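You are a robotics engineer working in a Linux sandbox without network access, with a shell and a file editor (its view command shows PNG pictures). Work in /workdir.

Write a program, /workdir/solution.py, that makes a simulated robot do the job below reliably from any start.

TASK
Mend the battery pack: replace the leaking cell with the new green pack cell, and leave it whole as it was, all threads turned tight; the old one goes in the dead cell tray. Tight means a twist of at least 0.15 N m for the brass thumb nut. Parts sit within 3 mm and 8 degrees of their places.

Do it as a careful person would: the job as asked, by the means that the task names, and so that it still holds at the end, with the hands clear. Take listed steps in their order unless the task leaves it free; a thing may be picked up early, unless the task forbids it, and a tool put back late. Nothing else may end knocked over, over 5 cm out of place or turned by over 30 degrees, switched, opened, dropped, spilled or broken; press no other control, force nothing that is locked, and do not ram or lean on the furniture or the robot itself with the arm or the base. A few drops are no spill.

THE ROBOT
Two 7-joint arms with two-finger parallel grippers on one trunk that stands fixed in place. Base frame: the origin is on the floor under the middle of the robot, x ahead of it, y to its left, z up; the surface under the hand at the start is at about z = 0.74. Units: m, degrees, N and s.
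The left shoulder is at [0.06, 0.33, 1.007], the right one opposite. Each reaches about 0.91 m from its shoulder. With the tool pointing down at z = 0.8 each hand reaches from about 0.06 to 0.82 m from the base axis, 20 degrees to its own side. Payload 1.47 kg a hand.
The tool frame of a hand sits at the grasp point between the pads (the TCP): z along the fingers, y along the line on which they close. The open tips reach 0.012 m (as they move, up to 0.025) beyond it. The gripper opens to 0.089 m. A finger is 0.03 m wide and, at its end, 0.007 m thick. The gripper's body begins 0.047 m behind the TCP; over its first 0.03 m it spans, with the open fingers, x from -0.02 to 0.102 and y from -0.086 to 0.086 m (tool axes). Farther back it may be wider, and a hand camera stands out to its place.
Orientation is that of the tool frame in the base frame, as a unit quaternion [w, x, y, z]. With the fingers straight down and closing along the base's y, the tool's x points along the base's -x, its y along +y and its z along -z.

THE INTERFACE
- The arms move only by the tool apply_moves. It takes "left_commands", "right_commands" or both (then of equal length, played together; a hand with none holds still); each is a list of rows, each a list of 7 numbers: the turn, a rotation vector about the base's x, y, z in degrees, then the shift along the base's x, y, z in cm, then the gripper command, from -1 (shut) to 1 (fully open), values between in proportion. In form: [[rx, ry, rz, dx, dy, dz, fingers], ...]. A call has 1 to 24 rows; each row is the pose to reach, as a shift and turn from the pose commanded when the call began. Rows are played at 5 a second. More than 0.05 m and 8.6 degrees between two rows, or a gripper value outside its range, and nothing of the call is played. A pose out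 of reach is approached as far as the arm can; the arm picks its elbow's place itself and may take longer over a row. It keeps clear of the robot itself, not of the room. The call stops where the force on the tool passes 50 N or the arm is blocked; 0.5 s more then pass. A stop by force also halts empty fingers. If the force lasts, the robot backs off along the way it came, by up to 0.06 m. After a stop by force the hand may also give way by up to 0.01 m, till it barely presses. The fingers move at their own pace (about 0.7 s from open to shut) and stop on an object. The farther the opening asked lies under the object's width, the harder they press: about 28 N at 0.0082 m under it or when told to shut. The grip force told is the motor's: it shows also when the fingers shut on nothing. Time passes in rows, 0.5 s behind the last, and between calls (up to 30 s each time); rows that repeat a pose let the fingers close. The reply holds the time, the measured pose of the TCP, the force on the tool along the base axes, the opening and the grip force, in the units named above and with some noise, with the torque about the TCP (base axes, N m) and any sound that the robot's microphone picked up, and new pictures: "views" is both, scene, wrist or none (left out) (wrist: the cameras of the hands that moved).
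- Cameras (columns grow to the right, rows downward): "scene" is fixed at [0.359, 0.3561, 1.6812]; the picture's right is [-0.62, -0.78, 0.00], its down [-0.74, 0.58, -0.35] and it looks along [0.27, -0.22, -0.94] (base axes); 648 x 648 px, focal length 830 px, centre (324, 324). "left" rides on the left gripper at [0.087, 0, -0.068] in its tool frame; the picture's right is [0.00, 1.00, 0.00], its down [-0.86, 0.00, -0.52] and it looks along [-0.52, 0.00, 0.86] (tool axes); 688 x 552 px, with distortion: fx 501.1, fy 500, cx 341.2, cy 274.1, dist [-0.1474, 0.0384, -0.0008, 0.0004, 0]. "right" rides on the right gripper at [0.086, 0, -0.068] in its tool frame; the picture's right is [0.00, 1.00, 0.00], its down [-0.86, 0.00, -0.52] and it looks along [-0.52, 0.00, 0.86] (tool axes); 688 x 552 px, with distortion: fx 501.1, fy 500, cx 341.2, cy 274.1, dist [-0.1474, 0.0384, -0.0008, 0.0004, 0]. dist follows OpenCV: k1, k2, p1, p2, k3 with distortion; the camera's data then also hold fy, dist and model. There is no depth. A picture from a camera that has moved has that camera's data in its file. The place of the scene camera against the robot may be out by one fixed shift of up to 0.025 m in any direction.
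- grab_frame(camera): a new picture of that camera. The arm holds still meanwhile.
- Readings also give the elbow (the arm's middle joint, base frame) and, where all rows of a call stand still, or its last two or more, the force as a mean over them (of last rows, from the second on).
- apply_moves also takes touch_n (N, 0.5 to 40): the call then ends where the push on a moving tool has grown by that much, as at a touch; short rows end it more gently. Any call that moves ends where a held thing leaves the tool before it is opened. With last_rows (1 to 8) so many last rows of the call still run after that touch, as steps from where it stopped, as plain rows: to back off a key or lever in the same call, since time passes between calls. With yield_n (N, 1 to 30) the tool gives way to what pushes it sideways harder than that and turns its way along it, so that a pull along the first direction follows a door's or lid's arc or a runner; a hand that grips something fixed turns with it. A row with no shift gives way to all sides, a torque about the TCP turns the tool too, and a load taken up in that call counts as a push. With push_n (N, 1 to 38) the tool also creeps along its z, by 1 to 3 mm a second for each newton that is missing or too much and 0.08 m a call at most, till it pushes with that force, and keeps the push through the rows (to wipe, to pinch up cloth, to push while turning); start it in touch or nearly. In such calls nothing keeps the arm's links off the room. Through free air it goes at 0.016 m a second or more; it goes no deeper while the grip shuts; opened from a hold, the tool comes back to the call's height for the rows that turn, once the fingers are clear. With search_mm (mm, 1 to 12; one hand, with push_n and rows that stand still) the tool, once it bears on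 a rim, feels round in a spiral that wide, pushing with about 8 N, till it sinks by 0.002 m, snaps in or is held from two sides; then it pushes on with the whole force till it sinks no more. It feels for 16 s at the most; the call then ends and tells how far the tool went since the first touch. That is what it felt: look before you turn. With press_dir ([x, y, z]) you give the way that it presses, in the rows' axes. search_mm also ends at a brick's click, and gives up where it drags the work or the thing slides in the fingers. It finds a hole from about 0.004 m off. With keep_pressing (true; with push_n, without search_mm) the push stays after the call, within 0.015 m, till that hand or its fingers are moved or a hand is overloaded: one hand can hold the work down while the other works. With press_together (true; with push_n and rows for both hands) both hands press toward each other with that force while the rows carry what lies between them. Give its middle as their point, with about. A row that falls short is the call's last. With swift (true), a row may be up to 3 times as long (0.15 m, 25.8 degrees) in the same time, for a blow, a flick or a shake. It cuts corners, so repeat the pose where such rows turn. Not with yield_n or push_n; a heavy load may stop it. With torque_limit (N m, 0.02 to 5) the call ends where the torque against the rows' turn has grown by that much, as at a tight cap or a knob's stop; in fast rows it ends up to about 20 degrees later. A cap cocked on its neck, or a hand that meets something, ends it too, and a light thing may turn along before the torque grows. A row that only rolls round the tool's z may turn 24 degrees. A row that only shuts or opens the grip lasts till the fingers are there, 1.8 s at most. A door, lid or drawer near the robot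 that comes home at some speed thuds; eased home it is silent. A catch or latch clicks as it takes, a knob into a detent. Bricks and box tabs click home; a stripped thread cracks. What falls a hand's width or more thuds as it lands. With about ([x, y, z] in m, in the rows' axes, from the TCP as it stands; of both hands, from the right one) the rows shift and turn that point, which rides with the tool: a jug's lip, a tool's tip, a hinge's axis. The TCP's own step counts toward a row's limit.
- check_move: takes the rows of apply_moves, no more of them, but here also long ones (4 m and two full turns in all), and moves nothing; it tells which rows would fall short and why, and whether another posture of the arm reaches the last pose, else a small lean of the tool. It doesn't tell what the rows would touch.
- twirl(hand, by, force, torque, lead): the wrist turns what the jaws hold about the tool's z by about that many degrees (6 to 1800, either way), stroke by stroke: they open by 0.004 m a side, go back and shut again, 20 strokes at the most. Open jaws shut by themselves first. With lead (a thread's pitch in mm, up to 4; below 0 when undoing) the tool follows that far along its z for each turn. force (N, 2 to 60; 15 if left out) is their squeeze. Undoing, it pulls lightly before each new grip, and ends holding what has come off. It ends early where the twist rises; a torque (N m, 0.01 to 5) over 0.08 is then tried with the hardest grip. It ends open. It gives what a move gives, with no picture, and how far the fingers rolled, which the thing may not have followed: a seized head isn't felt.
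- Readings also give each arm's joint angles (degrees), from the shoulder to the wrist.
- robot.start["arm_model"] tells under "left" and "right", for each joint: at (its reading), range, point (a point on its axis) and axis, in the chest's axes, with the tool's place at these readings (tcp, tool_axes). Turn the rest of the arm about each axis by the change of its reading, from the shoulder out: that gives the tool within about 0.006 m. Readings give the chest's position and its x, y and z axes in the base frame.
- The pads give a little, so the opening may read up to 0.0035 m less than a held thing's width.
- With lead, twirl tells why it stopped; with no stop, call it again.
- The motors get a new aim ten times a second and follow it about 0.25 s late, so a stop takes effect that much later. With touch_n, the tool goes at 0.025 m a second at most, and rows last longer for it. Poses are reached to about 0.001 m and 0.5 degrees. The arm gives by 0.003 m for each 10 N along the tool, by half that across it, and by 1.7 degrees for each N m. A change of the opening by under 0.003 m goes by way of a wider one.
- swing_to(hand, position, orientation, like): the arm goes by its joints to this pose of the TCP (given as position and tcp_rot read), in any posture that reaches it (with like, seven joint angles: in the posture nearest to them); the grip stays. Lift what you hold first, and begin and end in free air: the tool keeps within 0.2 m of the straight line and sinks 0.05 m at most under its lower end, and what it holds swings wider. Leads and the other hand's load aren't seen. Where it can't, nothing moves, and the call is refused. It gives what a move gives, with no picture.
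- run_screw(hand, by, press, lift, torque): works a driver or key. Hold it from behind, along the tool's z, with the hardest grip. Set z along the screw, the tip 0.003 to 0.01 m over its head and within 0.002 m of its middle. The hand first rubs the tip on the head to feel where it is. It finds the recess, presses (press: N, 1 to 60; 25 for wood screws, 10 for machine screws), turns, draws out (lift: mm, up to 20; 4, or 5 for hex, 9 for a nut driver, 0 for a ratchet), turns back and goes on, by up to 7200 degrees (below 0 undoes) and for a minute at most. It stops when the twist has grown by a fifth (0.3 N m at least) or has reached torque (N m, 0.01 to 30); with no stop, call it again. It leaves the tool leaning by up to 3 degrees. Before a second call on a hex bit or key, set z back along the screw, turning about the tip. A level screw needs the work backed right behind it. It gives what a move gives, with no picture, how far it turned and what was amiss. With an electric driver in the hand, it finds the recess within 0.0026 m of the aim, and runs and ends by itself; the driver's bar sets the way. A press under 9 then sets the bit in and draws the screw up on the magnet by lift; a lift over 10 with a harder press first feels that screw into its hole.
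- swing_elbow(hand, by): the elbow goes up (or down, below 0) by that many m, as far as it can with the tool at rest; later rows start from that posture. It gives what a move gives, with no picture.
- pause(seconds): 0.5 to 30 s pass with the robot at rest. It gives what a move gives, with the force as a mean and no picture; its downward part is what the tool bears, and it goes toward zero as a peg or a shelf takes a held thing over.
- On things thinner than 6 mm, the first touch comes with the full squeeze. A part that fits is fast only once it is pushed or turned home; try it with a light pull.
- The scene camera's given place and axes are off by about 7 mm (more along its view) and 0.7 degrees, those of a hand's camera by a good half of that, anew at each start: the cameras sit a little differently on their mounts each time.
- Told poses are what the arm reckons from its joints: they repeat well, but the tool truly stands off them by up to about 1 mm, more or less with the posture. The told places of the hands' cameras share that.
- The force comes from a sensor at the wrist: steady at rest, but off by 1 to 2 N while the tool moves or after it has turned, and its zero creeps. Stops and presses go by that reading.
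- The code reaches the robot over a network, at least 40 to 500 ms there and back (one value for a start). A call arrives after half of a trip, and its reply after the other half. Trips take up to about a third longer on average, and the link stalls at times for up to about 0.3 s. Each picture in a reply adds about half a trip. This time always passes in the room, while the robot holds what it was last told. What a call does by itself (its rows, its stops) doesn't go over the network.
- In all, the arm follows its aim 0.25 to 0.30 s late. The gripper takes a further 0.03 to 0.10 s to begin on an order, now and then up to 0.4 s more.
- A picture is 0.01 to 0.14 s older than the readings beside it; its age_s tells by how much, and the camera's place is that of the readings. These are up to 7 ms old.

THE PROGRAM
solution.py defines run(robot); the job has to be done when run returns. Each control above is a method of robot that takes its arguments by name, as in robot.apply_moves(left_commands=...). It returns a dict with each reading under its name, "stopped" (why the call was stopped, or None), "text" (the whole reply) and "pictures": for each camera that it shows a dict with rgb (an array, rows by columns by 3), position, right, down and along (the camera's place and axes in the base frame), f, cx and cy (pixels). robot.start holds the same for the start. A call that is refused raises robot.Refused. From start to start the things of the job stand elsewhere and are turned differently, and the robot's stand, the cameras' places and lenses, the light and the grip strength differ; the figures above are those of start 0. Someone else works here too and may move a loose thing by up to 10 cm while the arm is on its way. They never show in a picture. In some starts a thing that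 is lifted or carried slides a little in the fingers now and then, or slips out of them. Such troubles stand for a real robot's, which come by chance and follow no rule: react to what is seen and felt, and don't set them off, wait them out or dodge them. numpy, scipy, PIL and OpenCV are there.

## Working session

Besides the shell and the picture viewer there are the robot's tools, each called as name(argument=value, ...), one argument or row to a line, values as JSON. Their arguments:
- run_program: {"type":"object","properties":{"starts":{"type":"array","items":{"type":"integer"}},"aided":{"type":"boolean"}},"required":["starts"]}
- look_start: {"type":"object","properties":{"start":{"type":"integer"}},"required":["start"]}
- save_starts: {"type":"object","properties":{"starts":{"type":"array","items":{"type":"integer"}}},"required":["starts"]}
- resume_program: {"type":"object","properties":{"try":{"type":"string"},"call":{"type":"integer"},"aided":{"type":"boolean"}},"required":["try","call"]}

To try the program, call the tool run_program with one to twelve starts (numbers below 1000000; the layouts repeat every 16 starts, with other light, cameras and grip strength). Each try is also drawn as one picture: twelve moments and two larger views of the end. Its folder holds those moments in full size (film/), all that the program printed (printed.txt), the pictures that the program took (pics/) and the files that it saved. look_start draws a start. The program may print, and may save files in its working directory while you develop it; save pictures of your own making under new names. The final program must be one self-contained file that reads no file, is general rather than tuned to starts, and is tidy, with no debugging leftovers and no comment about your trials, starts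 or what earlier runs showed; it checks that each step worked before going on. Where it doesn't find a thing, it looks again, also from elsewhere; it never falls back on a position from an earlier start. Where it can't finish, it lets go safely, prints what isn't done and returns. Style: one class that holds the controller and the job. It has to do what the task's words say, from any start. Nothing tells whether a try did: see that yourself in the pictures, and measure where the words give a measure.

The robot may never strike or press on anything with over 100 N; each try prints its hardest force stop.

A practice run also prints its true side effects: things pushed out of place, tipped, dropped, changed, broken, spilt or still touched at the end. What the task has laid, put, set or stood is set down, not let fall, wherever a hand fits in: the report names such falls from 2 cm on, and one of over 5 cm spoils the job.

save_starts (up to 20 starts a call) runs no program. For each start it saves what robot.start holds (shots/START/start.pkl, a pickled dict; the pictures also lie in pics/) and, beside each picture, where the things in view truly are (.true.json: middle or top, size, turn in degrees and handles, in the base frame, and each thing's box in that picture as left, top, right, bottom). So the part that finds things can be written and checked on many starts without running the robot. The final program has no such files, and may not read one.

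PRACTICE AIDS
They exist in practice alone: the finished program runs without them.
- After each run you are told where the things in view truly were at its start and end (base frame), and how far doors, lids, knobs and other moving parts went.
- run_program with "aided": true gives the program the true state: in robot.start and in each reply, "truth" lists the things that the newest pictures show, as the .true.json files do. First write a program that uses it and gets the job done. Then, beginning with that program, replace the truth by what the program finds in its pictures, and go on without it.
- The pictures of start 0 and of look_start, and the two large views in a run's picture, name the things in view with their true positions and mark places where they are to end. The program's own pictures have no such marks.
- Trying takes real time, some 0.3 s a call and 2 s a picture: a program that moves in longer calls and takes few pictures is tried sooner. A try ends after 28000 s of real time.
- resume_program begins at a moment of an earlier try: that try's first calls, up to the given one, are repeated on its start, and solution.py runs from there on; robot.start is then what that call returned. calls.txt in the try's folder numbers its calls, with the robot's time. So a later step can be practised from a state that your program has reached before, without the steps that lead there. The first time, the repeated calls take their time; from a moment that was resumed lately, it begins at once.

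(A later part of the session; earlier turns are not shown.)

```bash
cd /workdir && wc -l src/*.py && cat src/a_head.py src/b_move.py
```

```text
  233 src/a_head.py
  173 src/b_move.py
  295 src/c_see.py
   76 src/d_map.py
  203 src/e_plan.py
  523 src/f_job.py
    2 src/z_run.py
 1505 total
"""Mends the battery pack: takes it apart, changes the leaking cell and builds it up again.

The left hand does the work and its camera does the seeing; the right hand holds the pack
down while clipped parts are pulled out. Things are found by colour and measured by laying
the outlines of their shapes on the edges in a picture.

Lengths are in metres, angles in degrees, poses are 4 x 4 matrices. A thing's origin is the
middle of its underside. A hand's pose sits at the TCP, with z from the fingertips to the
wrist, y along the line on which the fingers close and the camera towards -x.
"""
from functools import partial
from itertools import product
from types import SimpleNamespace

import cv2
import numpy as np
from numpy.linalg import inv, norm
from scipy.spatial import cKDTree
from scipy.spatial.transform import Rotation


def frame(x=0.0, y=0.0, z=0.0, yaw=0.0, pitch=0.0, roll=0.0):
    pose = np.eye(4)
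    pose[:3, :3] = Rotation.from_euler('ZYX', [yaw, pitch, roll], degrees=True).as_matrix()
    pose[:3, 3] = x, y, z
    return pose


def figures(pose, least_yaw=-180):
    """The six arguments of frame that give the pose."""
    yaw, pitch, roll = Rotation.from_matrix(pose[:3, :3]).as_euler('ZYX', degrees=True)
    return np.array([*pose[:3, 3], (yaw - least_yaw) % 360 + least_yaw, pitch, roll])


def pitch_of(pose):
    """How far a pose's z axis leans toward x, up to a little over half a turn backward."""
    return (np.degrees(np.arctan2(pose[0, 2], pose[2, 2])) + 200) % 360 - 200


def raised(pose, rise):
    return frame(z=rise) @ pose


def placed(pose, points):
    return points @ pose[:3, :3].T + pose[:3, 3]


def apart(first, second):
    return norm(first[:3, 3] - second[:3, 3])


def alike(first, second, distance, angle):
    miss = figures(inv(first) @ second)
    return norm(miss[:3]) < distance and norm(miss[3:]) < angle


def box(half_x, half_y, low, high, x=0.0, y=0.0):
    return np.array(list(product((x - half_x, x + half_x), (y - half_y, y + half_y), (low, high))))


def post(radius, low, high, x=0.0, y=0.0):
    turn = np.linspace(0, 2 * np.pi, 24, endpoint=False)
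    return np.array([[x + radius * np.cos(a), y + radius * np.sin(a), z]
                     for a in turn for z in (low, high)])


def rod(radius, start, end, y=0.0, low=0.0):
    return post(radius, start, end, y, low + radius)[:, [2, 0, 1]]


def rounded(half_x, half_y, low, high, radius):
    corners = product((radius - half_x, half_x - radius), (radius - half_y, half_y - radius))
    return np.vstack([post(radius, low, high, x, y) for x, y in corners])


def lattice(solids):
    """Points that fill the bounding boxes of the solids, closer together in small ones."""
    points = []
    for solid in solids:
        low, high = solid.min(0), solid.max(0)
        counts = np.clip(np.ceil((high - low) / 0.012) + 1, 2, (7, 7, 3)).astype(int)
        points += product(*map(np.linspace, low, high, counts))
    return np.array(points)


# The robot.
FULL_OPENING = 0.0888
FINGERTIP = 0.0247
TOOL_TO_HAND = np.diag([-1.0, 1.0, -1.0])
LEAST_YAW = {'left': -345, 'right': -305}
WORKING_YAWS = np.arange(-300, -29, 15)
LEAN_RANGE = (-20, 55)
LEFT_POSTURE = [85, 25, -65, 93, 18, 58, 12]
SHOULDERS = {'left': np.array([0.06, 0.33, 1.007]), 'right': np.array([0.06, -0.33, 1.007])}
WRIST_HEIGHT, WRIST_OFFSET, ARM_LENGTH = 0.2467, 0.076, 0.632
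RIGHT_REST = frame(0.42, -0.36, 1.06, -100)
LOOKOUTS = [frame(0.62, 0.08, 1.07, -180, 22), frame(0.74, 0.22, 1.07, -180, 27),
            frame(0.62, 0.33, 1.07, -180, 25), frame(0.53, 0.35, 1.06, -90, 35),
            frame(0.53, 0.14, 1.07, -90, 20), frame(0.43, 0.12, 1.06, -45, 15),
            frame(0.42, 0.33, 1.06, -25, 15)]

# The map of the table: its corner, cell size, cell counts and the step between its levels.
MAP_CORNER, MAP_CELL, MAP_SHAPE = np.array([0.1, -0.3]), 0.002, (450, 525)
LEVEL_STEP, LEVELS = 0.005, 64
INSTRUMENT_HEIGHT, LEAFLET_HEIGHT, LEAFLET_SLOPE = 0.13, 0.27, 2.75

# For each colour: the mix of red, green and blue that shows its edges, its range of hues
# and its least saturation.
COLOURS = {
    'dark': ((-0.33, -0.33, -0.33), None, None),
    'light': ((0.33, 0.33, 0.33), None, None),
    'steel': ((1, 0, 0), None, None),
    'red': ((1, -0.5, -0.5), (-20, 12), 0.45),
    'orange': ((1, 0, -1), (13, 33), 0.5),
    'brown': ((1, 0, -1), (13, 60), 0.15),
    'brass': ((1, 0, -0.7), (30, 66), 0.2),
    'green': ((-0.5, 1, -0.5), (95, 160), 0.25),
    'teal': ((-1, 0.5, 0.5), (165, 200), 0.3),
    'blue': ((-1, 0, 1), (205, 250), 0.25),
}

# How far a fit may shift and turn a thing: along it, across it, up, yaw, pitch and roll.
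STANDING = (0.005, 0.005, 0, 3, 0, 0)
LYING = (0.005, 0.005, 0.0005, 3, 1, 0)
FALLEN = (0.005, 0.005, 0.005, 8, 8, 8)
IN_HAND = (0.004, 0.0003, 0.002, 0.3, 3, 0.3)
ON_MOUNT = (0.004, 0.004, 0.004, 0.5, 0.5, 0.5)

# The things. A shape is a list of convex solids, each with the colour of its outline or
# None. grip is the TCP's height over the underside, entry the height over its place at
# which a part can first touch the pack, force what it takes to push it home, and rests are
# the pitches near which it can end up after a fall.
STUD, SLOTS, CELL_RADIUS = 0.064, (-0.0332, 0.0, 0.0332), 0.0092
PACK_FLOOR, PACK_TOP, TRAY_FLOOR = 0.006, 0.082, 0.004
THREAD_PITCH, THREAD_LENGTH, TIGHT = 0.0008, 0.005, 0.22
BASE = dict(slack=STANDING, shape=[
    (box(0.077, 0.064, 0, 0.016), 'dark'),
    (box(0.074, 0.061, 0, 0), None),
    *[(box(0.002, 0.005, 0, 0.027, x, y), None) for x, y in product((-0.035, 0.035), SLOTS)],
    *[(box(0.008, 0.007, 0, 0.036, x, y), None)
      for x, y in product((-0.0192, 0.0192), (-0.052, 0.052))],
    (box(0.0045, 0.0137, 0.0411, 0.0411, 0.0443), 'light'),
    (box(0.0045, 0.0096, 0.0411, 0.0411, -0.0443), 'light'),
    *[(post(0.005, 0, 0.059, x), None) for x in (-STUD, STUD)],
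    *[(post(0.0025, 0.062, 0.072, x), 'steel') for x in (-STUD, STUD)]])
STUDS = dict(slack=(0.002, 0.002, 0, 0, 0, 0), shape=[
    (np.vstack([post(0.0025, 0.06, 0.0703, x), post(0.0012, 0.0703, 0.0721, x)]), 'steel')
    for x in (-STUD, STUD)])
TRAY = dict(slack=STANDING, shape=[
    (rounded(0.06, 0.0425, 0, 0.025, 0.012), 'red'),
    (rounded(0.055, 0.0375, 0, TRAY_FLOOR, 0.008), None)])
NUT = dict(slack=STANDING, clipped=False, shape=[
    (post(0.0116, 0.004, 0.0151), 'brass'),
    *[(post(0.0116, face, face), 'brass') for face in (0.0039, 0.0152)],
    (post(0.006, 0.0001, 0.004), None),
    (post(0.0025, 0, 0), 'dark')],
    width=0.0236, opening=0.036, grip=0.028, entry=0.011, force=10, rests=(0, 35, 90, 180))
COVER = dict(slack=STANDING, clipped=False, shape=[
    (box(0.077, 0.064, 0, 0.046), 'teal'),
    (box(0.077, 0.064, 0.04605, 0.04605), 'teal'),
    *[(post(0.0035, 0.0461, 0.0461, x), 'red') for x in (-STUD, STUD)],
    (box(0.0452, 0.0151, 0.0461, 0.0461, 0, -0.0381), 'light'),
    (rounded(0.0238, 0.0078, 0.046, 0.065, 0.003), 'dark')],
    width=0.016, opening=0.036, grip=0.0735, entry=0.016, force=5, rests=(0,))
BOARD = dict(slack=LYING, clipped=True, shape=[
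    (box(0.0491, 0.022, 0.0064, 0.008), 'blue'),
    (box(0.005, 0.0121, 0.0116, 0.0116, 0.0404), 'light'),
    (box(0.0142, 0.0112, 0.0207, 0.0207), 'light')],
    width=0.022, opening=0.034, grip=0.035, entry=0.006, force=16, rests=(0,))
BAR = dict(slack=LYING, clipped=True, shape=[(box(0.0566, 0.005, 0, 0.01), 'orange')],
           width=0.01, opening=0.017, grip=0.0286, entry=0.006, force=12, rests=(0,))
CELL = dict(slack=LYING, clipped=True, shape=[
    (rod(CELL_RADIUS, -0.0323, 0.0226), 'green'),
    (rod(CELL_RADIUS, 0.0226, 0.0311), 'red'),
    (rod(CELL_RADIUS, 0.0311, 0.0317), 'green')],
    width=0.0184, opening=0.0225, grip=0.0313, entry=0.016, force=15, rests=(0, 40))
LEAKING_CELL = dict(CELL, shape=[(solid, colour.replace('green', 'brown')) for solid, colour in CELL['shape']])


def hand_solids(opening):
    """Boxes around a hand: the layers of its two fingers, its body, wrist and camera."""
    layers = [(0, 0.01, 0.007, 0.015), (0.01, 0.035, 0.013, 0.015), (0.035, 0.048, 0.022, 0.018),
              (0.048, 0.072, 0.034, 0.02), (0.072, 0.115, 0.043, 0.02)]
    solids = [box(half_x, thick / 2, low, high, 0, side * (opening + thick) / 2)
              for (low, high, thick, half_x), side in product(layers, (-1, 1))]
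    solids += [box(0.02, 0.035, 0.072, 0.115), box(0.038, 0.05, 0.115, 0.2),
               box(0.042, 0.045, 0.2, 0.3), box(0.0475, 0.025, 0.072, 0.14, -0.0675)]
    return [solid - (0, 0, FINGERTIP) for solid in solids]


def new_thing(name, kind, home=None):
    """place is a thing's pose in what it is on: the 'table', the 'pack' or the 'hand'."""
    body, colour = kind['shape'][0]
    return SimpleNamespace(**{'rests': (), **kind}, name=name, body=body, colour=colour,
                           middle=(body.min(0) + body.max(0)) / 2, slender=np.ptp(body[:, 1]) < 0.02,
                           home=home, place=home, on=None if home is None else 'pack',
                           lost=False, seated=False, snags=[])


def obstacle(solids, place):
    return SimpleNamespace(shape=[(solid, None) for solid in solids], place=place, on='table')


class PackMender:
    """The controller and the job. A step that goes wrong raises RuntimeError and is tried again."""

    def __init__(self, robot):
        self.robot = robot
        self.reading = dict(robot.start)
        self.opening = {'left': FULL_OPENING, 'right': FULL_OPENING}
        self.attempt = 0
        self.table = 0.74
        self.wall = SHOULDERS['left'][1] + 0.16
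        self.arm = robot.start['arm_model']['left']
        self.mount = np.eye(4)
        self.white = np.ones(3)
        self.ground = np.zeros(MAP_SHAPE, bool)
        self.room = np.zeros(MAP_SHAPE, np.float32)
        self.held = None
        self.right_hand = None
        self.origin = None
        self.base = new_thing('pack', BASE)
        self.studs = new_thing('studs', STUDS, np.eye(4))
        self.tray = new_thing('dead cell tray', TRAY)
        self.new_cell = new_thing('new cell', CELL)
        self.old_cell = new_thing('leaking cell', LEAKING_CELL)
        self.good_cells = [new_thing('cell', CELL) for _ in range(2)]
        self.bars = [new_thing('clamp bar', BAR, frame(x, 0, 0.0306, 90)) for x in (-0.0192, 0.0192)]
        self.board = new_thing('board', BOARD, frame(z=0.036))
        self.cover = new_thing('cover', COVER, frame(z=0.016))
        self.nuts = [new_thing('thumb nut', NUT, frame(x, 0, 0.062)) for x in (-STUD, STUD)]
        self.things = [self.base, self.tray, self.new_cell, self.old_cell, *self.good_cells,
                       *self.bars, self.board, self.cover, *self.nuts]
    # Moving

    def call(self, control, **arguments):
        reply = getattr(self.robot, control)(**arguments)
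        self.reading.update(reply)
        return reply

    def hand(self, side='left'):
        w, x, y, z = self.reading[f'{side}_tcp_rot']
        pose = frame(*self.reading[f'{side}_position'])
        pose[:3, :3] = Rotation.from_quat([x, y, z, w]).as_matrix() @ TOOL_TO_HAND
        return pose

    def yaw(self, pose):
        return figures(pose, LEAST_YAW['left'])[3]

    def rows(self, steps, side='left'):
        """Command rows from steps of a turn and a shift."""
        fingers = self.opening[side] / FULL_OPENING * 2 - 1
        return [[*map(float, turn), *(100 * float(v) for v in shift), fingers]
                for turn, shift in steps]

    def steps_to(self, poses, side='left'):
        start, turn, steps = self.hand(side), np.zeros(3), []
        for pose in poses:
            short = Rotation.from_matrix(pose[:3, :3] @ start[:3, :3].T).as_rotvec(degrees=True)
            long = short * (1 - 360 / max(norm(short), 1e-6))
            turn = short if norm(short - turn) <= norm(long - turn) else long
            steps.append((turn, pose[:3, 3] - start[:3, 3]))
        return steps

    def between(self, start, goal, step=0.03, side='left'):
        """Poses from start to goal that turn the wrist the way its joint allows."""
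        first, last = figures(start, LEAST_YAW[side]), figures(goal, LEAST_YAW[side])
        count = max(norm((last - first)[:3]) / step, norm((last - first)[3:]) / 7, 1)
        return [frame(*row) for row in np.linspace(first, last, int(np.ceil(count)) + 1)[1:]]

    def play(self, steps, side='left', **options):
        """Plays the steps; tells whether a touch that was asked for ended them."""
        reply = self.call('apply_moves', **{f'{side}_commands': self.rows(steps, side)}, **options)
        if self.held and self.reading['left_grip_width'] < self.held.width - 0.005:
            thing = self.held
            self.leave(thing, None)
            thing.lost = True
            raise RuntimeError(f'the {thing.name} slipped out of the fingers')
        if reply['stopped'] and 'asked' not in reply['stopped']:
            raise RuntimeError(reply['stopped'])
        return bool(reply['stopped'])

    def linkage(self, angles):
        """The places and axes of the left arm's joints at these angles."""
        pose, places, axes = frame(*self.reading['chest position']), [], []
        for point, axis, turn in zip(self.arm['point'], self.arm['axis'], angles - self.arm['at']):
            pose = pose @ frame(*point)
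            places.append(pose[:3, 3].copy())
            axes.append(pose[:3, :3] @ axis)
            pose[:3, :3] = Rotation.from_rotvec(turn * axes[-1], degrees=True).as_matrix() @ pose[:3, :3]
            pose = pose @ inv(frame(*point))
        return np.array(places), np.array(axes)

    def elbows(self, poses):
        """How far the left elbow will be swung inward at each pose, and the radius of its swing.

        The arm gets from pose to pose by the least turns of its joints, so the elbow wanders.
        """
        angles, swings = np.array(self.reading['left_joint angles'], float), []
        for pose, after in zip(poses, [*poses[1:], poses[-1]]):
            places, axes = self.linkage(angles)
            line = (places[5] - places[0]) / norm(places[5] - places[0])
            inward = np.cross(line, (0, 0, 1))
            side, up = np.array([inward, np.cross(inward, line)]) @ (places[3] - places[0])
            swings.append((np.degrees(np.arctan2(side, up)), np.hypot(side, up)))
            turn = Rotation.from_matrix(after[:3, :3] @ pose[:3, :3].T).as_rotvec()
            effects = np.hstack([np.cross(axes, pose[:3, 3] - places), axes])
            angles += np.degrees(np.r_[(after - pose)[:3, 3], turn] @ np.linalg.pinv(effects, 0.003))
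        return np.transpose(swings)

    def tuck(self, path, spread=36):
        """Swings the left elbow so that the arm stays off the wall, and little more, on a path.

        Gives as much of the path as that swing serves for.
        """
        for most in (16, np.inf, np.inf):
            poses = np.array([self.hand(), *path])
            swings, radii = self.elbows(poses)
            wrists = poses[:, 1, 3] + WRIST_HEIGHT * poses[:, 1, 2]
            spare = swings - np.interp(self.wall - wrists, (0.11, 0.19), (48, 20))
            count = max(np.sum(np.maximum.accumulate(spare) - np.minimum.accumulate(spare) < spread), 2)
            path, least = path[:count - 1], spare[:count].min()
            now, wanted = np.radians([swings[0], min(swings[0] + 6 - least, 75)])
            if now < 0 or 0 < least < most or abs(wanted - now) < 0.05:
                break
            self.call('swing_elbow', hand='left', by=float(radii[0] * (np.cos(wanted) - np.cos(now))))
        return path

    def unfold(self):
        """Takes the left hand to the first lookout with the arm in its working posture."""
        self.move(raised(self.hand(), max(1.06 - self.hand()[2, 3], 0)))
        self.move(frame(0.42, 0.26, 1.1, self.yaw(self.hand()) - self.reading['left_joint angles'][6] / 15))
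        x, y, z, w = Rotation.from_matrix(LOOKOUTS[0][:3, :3] @ TOOL_TO_HAND).as_quat()
        self.call('swing_to', hand='left', position=LOOKOUTS[0][:3, 3].tolist(),
                  orientation=[float(w), float(x), float(y), float(z)], like=LEFT_POSTURE)

    def eased(self, pose):
        """The pose, leaning toward the shoulder if the left arm is too short for it otherwise."""
        axis = np.cross((0, 0, 1), SHOULDERS['left'] - pose[:3, 3])
        leans = Rotation.from_rotvec(np.outer(range(35), axis / norm(axis)), degrees=True)
        poses = np.tile(pose, (len(leans), 1, 1))
        poses[:, :3, :3] = leans.as_matrix() @ pose[:3, :3]
        return poses[np.argmax(np.minimum(self.reach(poses), -0.003))]

    def move(self, goal, side='left', step=0.03, **options):
        """Goes straight to goal; tells whether a touch that was asked for ended the move."""
        goal = self.eased(goal) if side == 'left' else goal
        for _ in range(8):
            start = self.hand(side)
            path = self.between(start, goal, step, side)[:24]
            if side == 'left' and not alike(start, goal, 0.015, 4):
                path = self.tuck(path)
            if self.play(self.steps_to(path + [path[-1]] * (len(path) < 24), side), side, **options):
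                return True
            if alike(goal, self.hand(side), 0.004, 3):
                return False
            if alike(start, self.hand(side), 0.001, 1):
                break
        raise RuntimeError(f'the {side} hand fell short of its goal')

    def can_reach(self, **goals):
        """Whether the left and the right hand can get to these goals together."""
        commands = {}
        for side, goal in goals.items():
            first, last = (figures(pose, LEAST_YAW[side]) for pose in (self.hand(side), goal))
            path = [frame(*row) for row in np.linspace(first, last, 5)[1:]]
            commands[f'{side}_commands'] = self.rows(self.steps_to(path, side), side)
        return 'every row is in reach' in self.call('check_move', **commands)['text']

    def settle(self, goal):
        for _ in range(3):
            if not alike(goal, self.hand(), 0.0008, 0.6):
                self.move(goal)

    def creep(self, goal, side='left'):
        """Goes slowly to goal; tells whether something stayed in the way."""
        return all(self.move(goal, side, step=0.005, touch_n=2.5) for _ in range(2))

    def feel(self, rise, force, side='left'):
        """Goes straight up or down until the force has grown so much; tells whether it did."""
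        count = int(np.clip(np.ceil(abs(rise) / 0.0012), 1, 24))
        steps = [((0, 0, 0), (0, 0, rise * k / count)) for k in range(1, count + 1)]
        return self.play(steps, side, touch_n=force)

    def roll(self, angle, rise=0.0, pace=22.5, **options):
        """Turns the upright left hand on the spot, anticlockwise from above."""
        count = int(np.ceil(max(abs(angle) / pace, 1)))
        self.play([((0, 0, angle * k / count), (0, 0, rise * k / count)) for k in range(1, count + 1)],
                  **options)

    def rewind(self, first, last):
        """Turns the upright left hand to the first yaw, with the elbow ready for a turn to the last."""
        yaw = self.yaw(self.hand())
        self.tuck([self.hand() @ frame(yaw=stop - yaw)
                   for stop in (*np.linspace(yaw, first, 20), *np.linspace(first, last, 20))], np.inf)
        self.roll(first - yaw)

    def fingers(self, opening, side='left'):
        if opening != self.opening[side]:
            self.opening[side] = opening
            self.play([((0, 0, 0), (0, 0, 0))] * 2, side)

    def load(self):
        """The weight that the left hand bears."""
        return -self.call('pause', seconds=0.5)['left_mean force'][2]
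```

```bash
cd /workdir && cat src/e_plan.py
```

```text
    # Planning

    def field(self, things):
        """For each level over the map, how far it is to the things or to anything else there."""
        heights = np.maximum(self.room, self.relief(things))
        levels = [self.distances(heights > 0)]
        for level in range(1, LEVELS):
            levels.append(np.minimum(self.distances(heights > level * LEVEL_STEP),
                                     levels[-1] + 0.8 * LEVEL_STEP))
        return np.array(levels)

    def clearance(self, field, poses, points):
        """How far the points stay clear at each pose; below zero the more of them run in."""
        results = [np.zeros(0)]
        for chunk in np.array_split(np.reshape(poses, (-1, 4, 4)), len(poses) // 400 + 1):
            world = chunk[:, None, :3, 3] + points @ chunk[:, :3, :3].transpose(0, 2, 1)
            level = np.clip((world[..., 2] - self.table) // LEVEL_STEP, 0, len(field) - 1)
            gaps = field[(level.astype(int), *self.cell_of(world))]
            results.append(gaps.min(1) - 0.2 * (gaps == 0).mean(1))
        return np.concatenate(results)

    def reach(self, poses, side='left'):
        """How much farther the arm could stretch at each pose."""
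        axis = poses[:, :3, 2]
        gap = SHOULDERS[side] - poses[:, :3, 3] - WRIST_HEIGHT * axis
        across = norm(np.cross(gap, axis), axis=1) - WRIST_OFFSET
        return ARM_LENGTH - np.hypot(across, (gap * axis).sum(1))

    def merit(self, field, poses, points, enough=0.015):
        """Rates poses of the left hand by their clearance, reach, lean and the wrist's ease."""
        poses = np.array(poses)
        yaw = np.degrees(np.arctan2(poses[:, 1, 0], poses[:, 0, 0]))
        yaw = (yaw - LEAST_YAW['left']) % 360 + LEAST_YAW['left']
        strain = abs(yaw - np.clip(yaw, WORKING_YAWS[0], WORKING_YAWS[-1]))
        wrist = self.wall - 0.095 - poses[:, 1, 3] - WRIST_HEIGHT * poses[:, 1, 2]
        spare = np.min([self.clearance(field, poses, points), self.reach(poses), wrist], 0)
        # The wrist copes best with a steep lean when it lies to the right of the fingers.
        lean = norm(poses[:, :2, 2], axis=1)
        awkward = np.maximum(lean - 0.45, 0) * (lean + poses[:, 1, 2])
        return np.minimum(spare, enough) - 4e-4 * strain - 0.01 * lean - 0.1 * awkward

    def body(self, opening, load=None):
        """Points of the hand, and of a thing with the given pose in it."""
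        points = [lattice(hand_solids(opening))]
        if load:
            thing, place = load
            points.append(placed(place, lattice([solid for solid, _ in thing.shape])))
        return np.vstack(points)

    def choose(self, poses, merits):
        """The best pose that the left hand can get to, passing over those of earlier attempts."""
        order = np.argsort(-merits)[:12]
        good = np.sum(merits[order] >= min(merits.max() - 0.004, 0.004))
        for index in np.roll(order, -(self.attempt // 2 % good)):
            if self.can_reach(left=poses[index]):
                return poses[index]
        return poses[order[0]]

    def travel(self, goal):
        """Takes the left hand up, over and down to goal by a short way that is clear."""
        if alike(self.hand(), frame(*goal[:2, 3], self.hand()[2, 3], *figures(goal)[3:]), 0.006, 4):
            self.move(goal)
            return
        if self.elbows([self.hand()])[0, 0] < 1:
            self.unfold()
        field = self.field(self.others([self.held]))
        points = self.body(self.reading['left_grip_width'], self.held and (self.held, self.held.place))
        # Lower down, the hand could meet a thing that has been moved since it was seen.
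        safe = goal[2, 3] - placed(goal, points)[:, 2].min() + PACK_TOP + 0.008
        routes = []
        for height in (0.07, 0.1, 0.13, 0.16, 0.2, 0.26, 0.33):
            first, last = (raised(pose, max(self.table + height - pose[2, 3], 0))
                           for pose in (self.hand(), goal))
            middle = (first + last)[:3, 3] / 2
            for spot in (None, first[:3, 3], last[:3, 3], middle, (0.48, 0.22, middle[2])):
                turning = [] if spot is None else [frame(*spot, *figures(pose)[3:])
                                                   for pose in (first, last)]
                stops = [first, *turning, last]
                path = np.array([pose for leg in zip(stops, stops[1:])
                                 for pose in self.between(*leg, step=0.02)])
                spare = min(self.clearance(field, path, points).min(), self.reach(path).min() + 0.01)
                cost = 2e-5 * len(path) + 0.003 * height + 0.002 * (height < safe)
                routes.append((min(spare, 0.02) - cost, stops))
        stops = max(routes, key=lambda route: route[0])[1]
        low = np.clip(self.table + safe - goal[2, 3], 0, (stops[-1] - goal)[2, 3])
        for stop in (*stops, raised(goal, low)):
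            if not alike(stop, self.hand(), 0.012, 1):
                self.move(stop, step=0.014 if self.held else 0.03)
        if low and self.move(goal, step=0.005, touch_n=8):
            self.base.lost = True
            self.ground &= self.relief([self.held] if self.held else []) == 0
            raise RuntimeError('something is in the way of the hand')

    def viewpoint(self, place, height, yaws=WORKING_YAWS):
        """A clear pose of the left hand, that high over the table, with the place in view."""
        poses = [frame(*place[:2, 3], self.table + height, yaw, lean) @ frame(0.05 - 0.35 * height)
                 for yaw in yaws for lean in (0, 20)]
        turns = np.array([abs(self.yaw(pose) - self.yaw(self.hand())) for pose in poses])
        merits = self.merit(self.field(self.others([self.held])), poses, self.body(0.04), 0.03)
        return poses[np.argmax(merits - 1e-5 * turns)]

    def span(self, thing):
        """How wide the fingers open to take a thing; on the table there is more room."""
        return thing.opening + 0.004 * (self.lowest(thing, self.pose(thing)) < 0.003)

    def grasps(self, thing, fitting):
        """The poses in which the hand can take a thing, and a price for each."""
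        pose = self.pose(thing)
        if thing.colour == 'brass' and pose[2, 2] < 0.95:
            return self.tipping_grasps(thing)
        yaws = range(0, 360, 30) if thing.colour == 'brass' else (0, 180)
        free = thing.on == 'table' and thing.slender
        leans = (0, -10, 10, -20, 20) if free else (0,)
        shares = np.linspace(-0.45, 0.45, 7) if free and not fitting else (0,)
        shifts = np.ptp(thing.body[:, 0]) * np.array(shares)
        ways = np.array(list(product(shifts, yaws, leans)))
        return pose @ np.array([frame(shift, 0, thing.grip - FINGERTIP, yaw, lean) @ frame(z=FINGERTIP)
                                for shift, yaw, lean in ways]), 0.05 * abs(ways[:, 0])

    def tipping_grasps(self, nut):
        """Leaning grasps on a toppled nut, priced by the tilt that is left when it is set down."""
        pose = self.pose(nut)
        centre, low = placed(pose, nut.middle), self.table + self.lowest(nut, pose)
        heading = np.degrees(np.arctan2(pose[1, 2], pose[0, 2]))
        poses = []
        for turn, lean in product(range(0, 360, 30 if pose[2, 2] < -0.95 else 180), (-20, 0, 50)):
            tip = frame(*centre, heading + turn, lean) @ frame(-0.003 - 1e-4 * lean)
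            height = max(low + 0.0015 + 0.015 * abs(tip[2, 0]), centre[2] - 0.004)
            poses.append(tip @ frame(z=FINGERTIP + (height - tip[2, 3]) / tip[2, 2]))
        pitches = np.array([pitch_of(inv(hand) @ pose) for hand in poses])
        return np.array(poses), 4e-4 * abs(pitches + np.clip(-pitches, *LEAN_RANGE))

    def grasp(self, thing, fitting=False):
        """The hand's pose on a thing, in the thing's axes; with fitting, good for its place too."""
        (poses, prices), points = self.grasps(thing, fitting), self.body(self.span(thing))
        ignored = self.group(self.base if thing.on == 'pack' else thing)
        merits = self.merit(self.field(self.others(ignored) + thing.snags), poses, points) - prices
        if fitting:
            around = self.field(self.others([thing, *self.group(self.base)]))
            merits += self.merit(around, self.base.place @ thing.home @ inv(self.pose(thing)) @ poses, points)
        turns = np.array([abs(self.yaw(pose) - self.yaw(self.hand())) for pose in poses])
        return inv(self.pose(thing)) @ self.choose(poses, merits - 2e-6 * turns)

    def stances(self):
        """Poses of the right hand with its fingertips in a corner of the open pack, best first."""
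        corners = [(x * sign_x, y * sign_y, PACK_FLOOR) for x, y, sign_x, sign_y
                   in product((0.05, 0.056), (0.031, 0.038), (-1, 1), (-1, 1))]
        poses = np.array([
            frame(*tip, azimuth + 180 - 90 * side, 0, lean * side) @ frame(z=FINGERTIP)
            for tip, azimuth, lean, side in product(
                placed(self.base.place, np.array(corners)), range(-180, -74, 15), (35, 42, 50), (1, -1))])
        lids = [thing for thing in (self.cover, *self.nuts) if thing.on == 'pack']
        field, points = self.field(self.others([*lids, self.right_hand])), self.body(0)
        high = points[points[:, 2] > 0.02]
        tips = self.clearance(field, poses, points)
        rest = np.minimum(*(self.clearance(field, poses @ frame(z=back), high) for back in (0, 0.07)))
        left = cKDTree(np.vstack([
            placed(self.base.place @ part.home @ frame(z=part.grip), lattice(hand_solids(part.opening)[:-1]))
            for part in (self.board, *self.bars)]))
        merits = (2 * np.minimum(tips, 0.004) + np.minimum(rest, 0.012)
                  + np.minimum(self.reach(poses, 'right'), 0.02) - 0.006 * poses[:, 1, 2])
        best = np.argsort(-merits)[:200]
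        gaps = np.array([left.query(placed(poses[index], high[::3]))[0].min() for index in best])
        return poses[best[np.argsort(-merits[best] - 0.3 * np.minimum(gaps, 0.04))]]

    def parking(self, thing):
        """Poses of the hand that set the thing down on free table, and their merits."""
        things = self.others([thing]) + [obstacle([box(0.055, 0.04, 0, 0.04)], self.pose(self.new_cell))]
        if self.old_cell.on in (None, 'pack') and not self.right_hand:
            things.append(obstacle(hand_solids(0), self.stances()[0]))
        if self.cover.on == 'pack' and thing is not self.cover and self.new_cell.on != 'pack':
            poses, merits = self.parking(self.cover)
            things.append(obstacle([box(0.085, 0.072, 0, 0.07)], poses[np.argmax(merits)]))
        in_hand = thing.place if thing is self.held else frame(z=-thing.grip)
        lean = frame(pitch=np.clip(-pitch_of(in_hand), *LEAN_RANGE))
        low = self.table + self.lowest(thing, lean @ in_hand)
        hand = frame(*-placed(lean @ in_hand, thing.middle)[:2], -low) @ lean
        footprint = lattice([thing.body * (1, 1, 0)])
        free = self.distances(~self.ground | (self.relief(things) > 0))
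        places = MAP_CORNER + MAP_CELL * (5 * np.argwhere(free[::5, ::5] > footprint[:, 1].max()) + 0.5)
        places = places[(places[:, 0] > 0.3) & (places[:, 1] > self.base.place[1, 3] - 0.2)]
        spots = np.repeat([frame(z=self.table, yaw=yaw) for yaw in range(0, 360, 15)], len(places), 0)
        spots[:, :2, 3] = np.tile(places, (24, 1))
        offset = spots[:, :2, 3] - self.base.place[:2, 3]
        bother = 0.03 * norm(offset, axis=1) + 0.03 * np.maximum(-offset[:, 1], 0)
        margins = np.minimum(self.clearance(free[None], spots, footprint), 0.02) - bother
        best = np.argsort(-margins)[:1500]
        poses = spots[best] @ hand
        merits = self.merit(self.field(things), poses, self.body(thing.opening + 0.01), 0.02)
        turns = abs(np.array([self.yaw(pose) for pose in poses]) - self.yaw(self.hand()))
        return poses, merits + margins[best] - 5e-6 * turns

    def sweep(self, nut):
        """The widest range of yaws through which the hand can turn on a nut."""
        centre = (self.base.place @ nut.home @ frame(z=nut.grip))[:3, 3]
        merits = self.merit(self.field(self.others([nut, *self.group(self.base)])),
                            [frame(*centre, yaw) for yaw in WORKING_YAWS], self.body(nut.opening))
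        clear = merits >= min(0.008, np.median(merits))
        runs = np.split(WORKING_YAWS[clear], np.flatnonzero(np.diff(np.flatnonzero(clear)) > 1) + 1)
        widest = max(runs, key=len)
        if len(widest) < 4:
            raise RuntimeError('there is no room to turn the thumb nut')
        return float(widest[0]), float(widest[-1])
```

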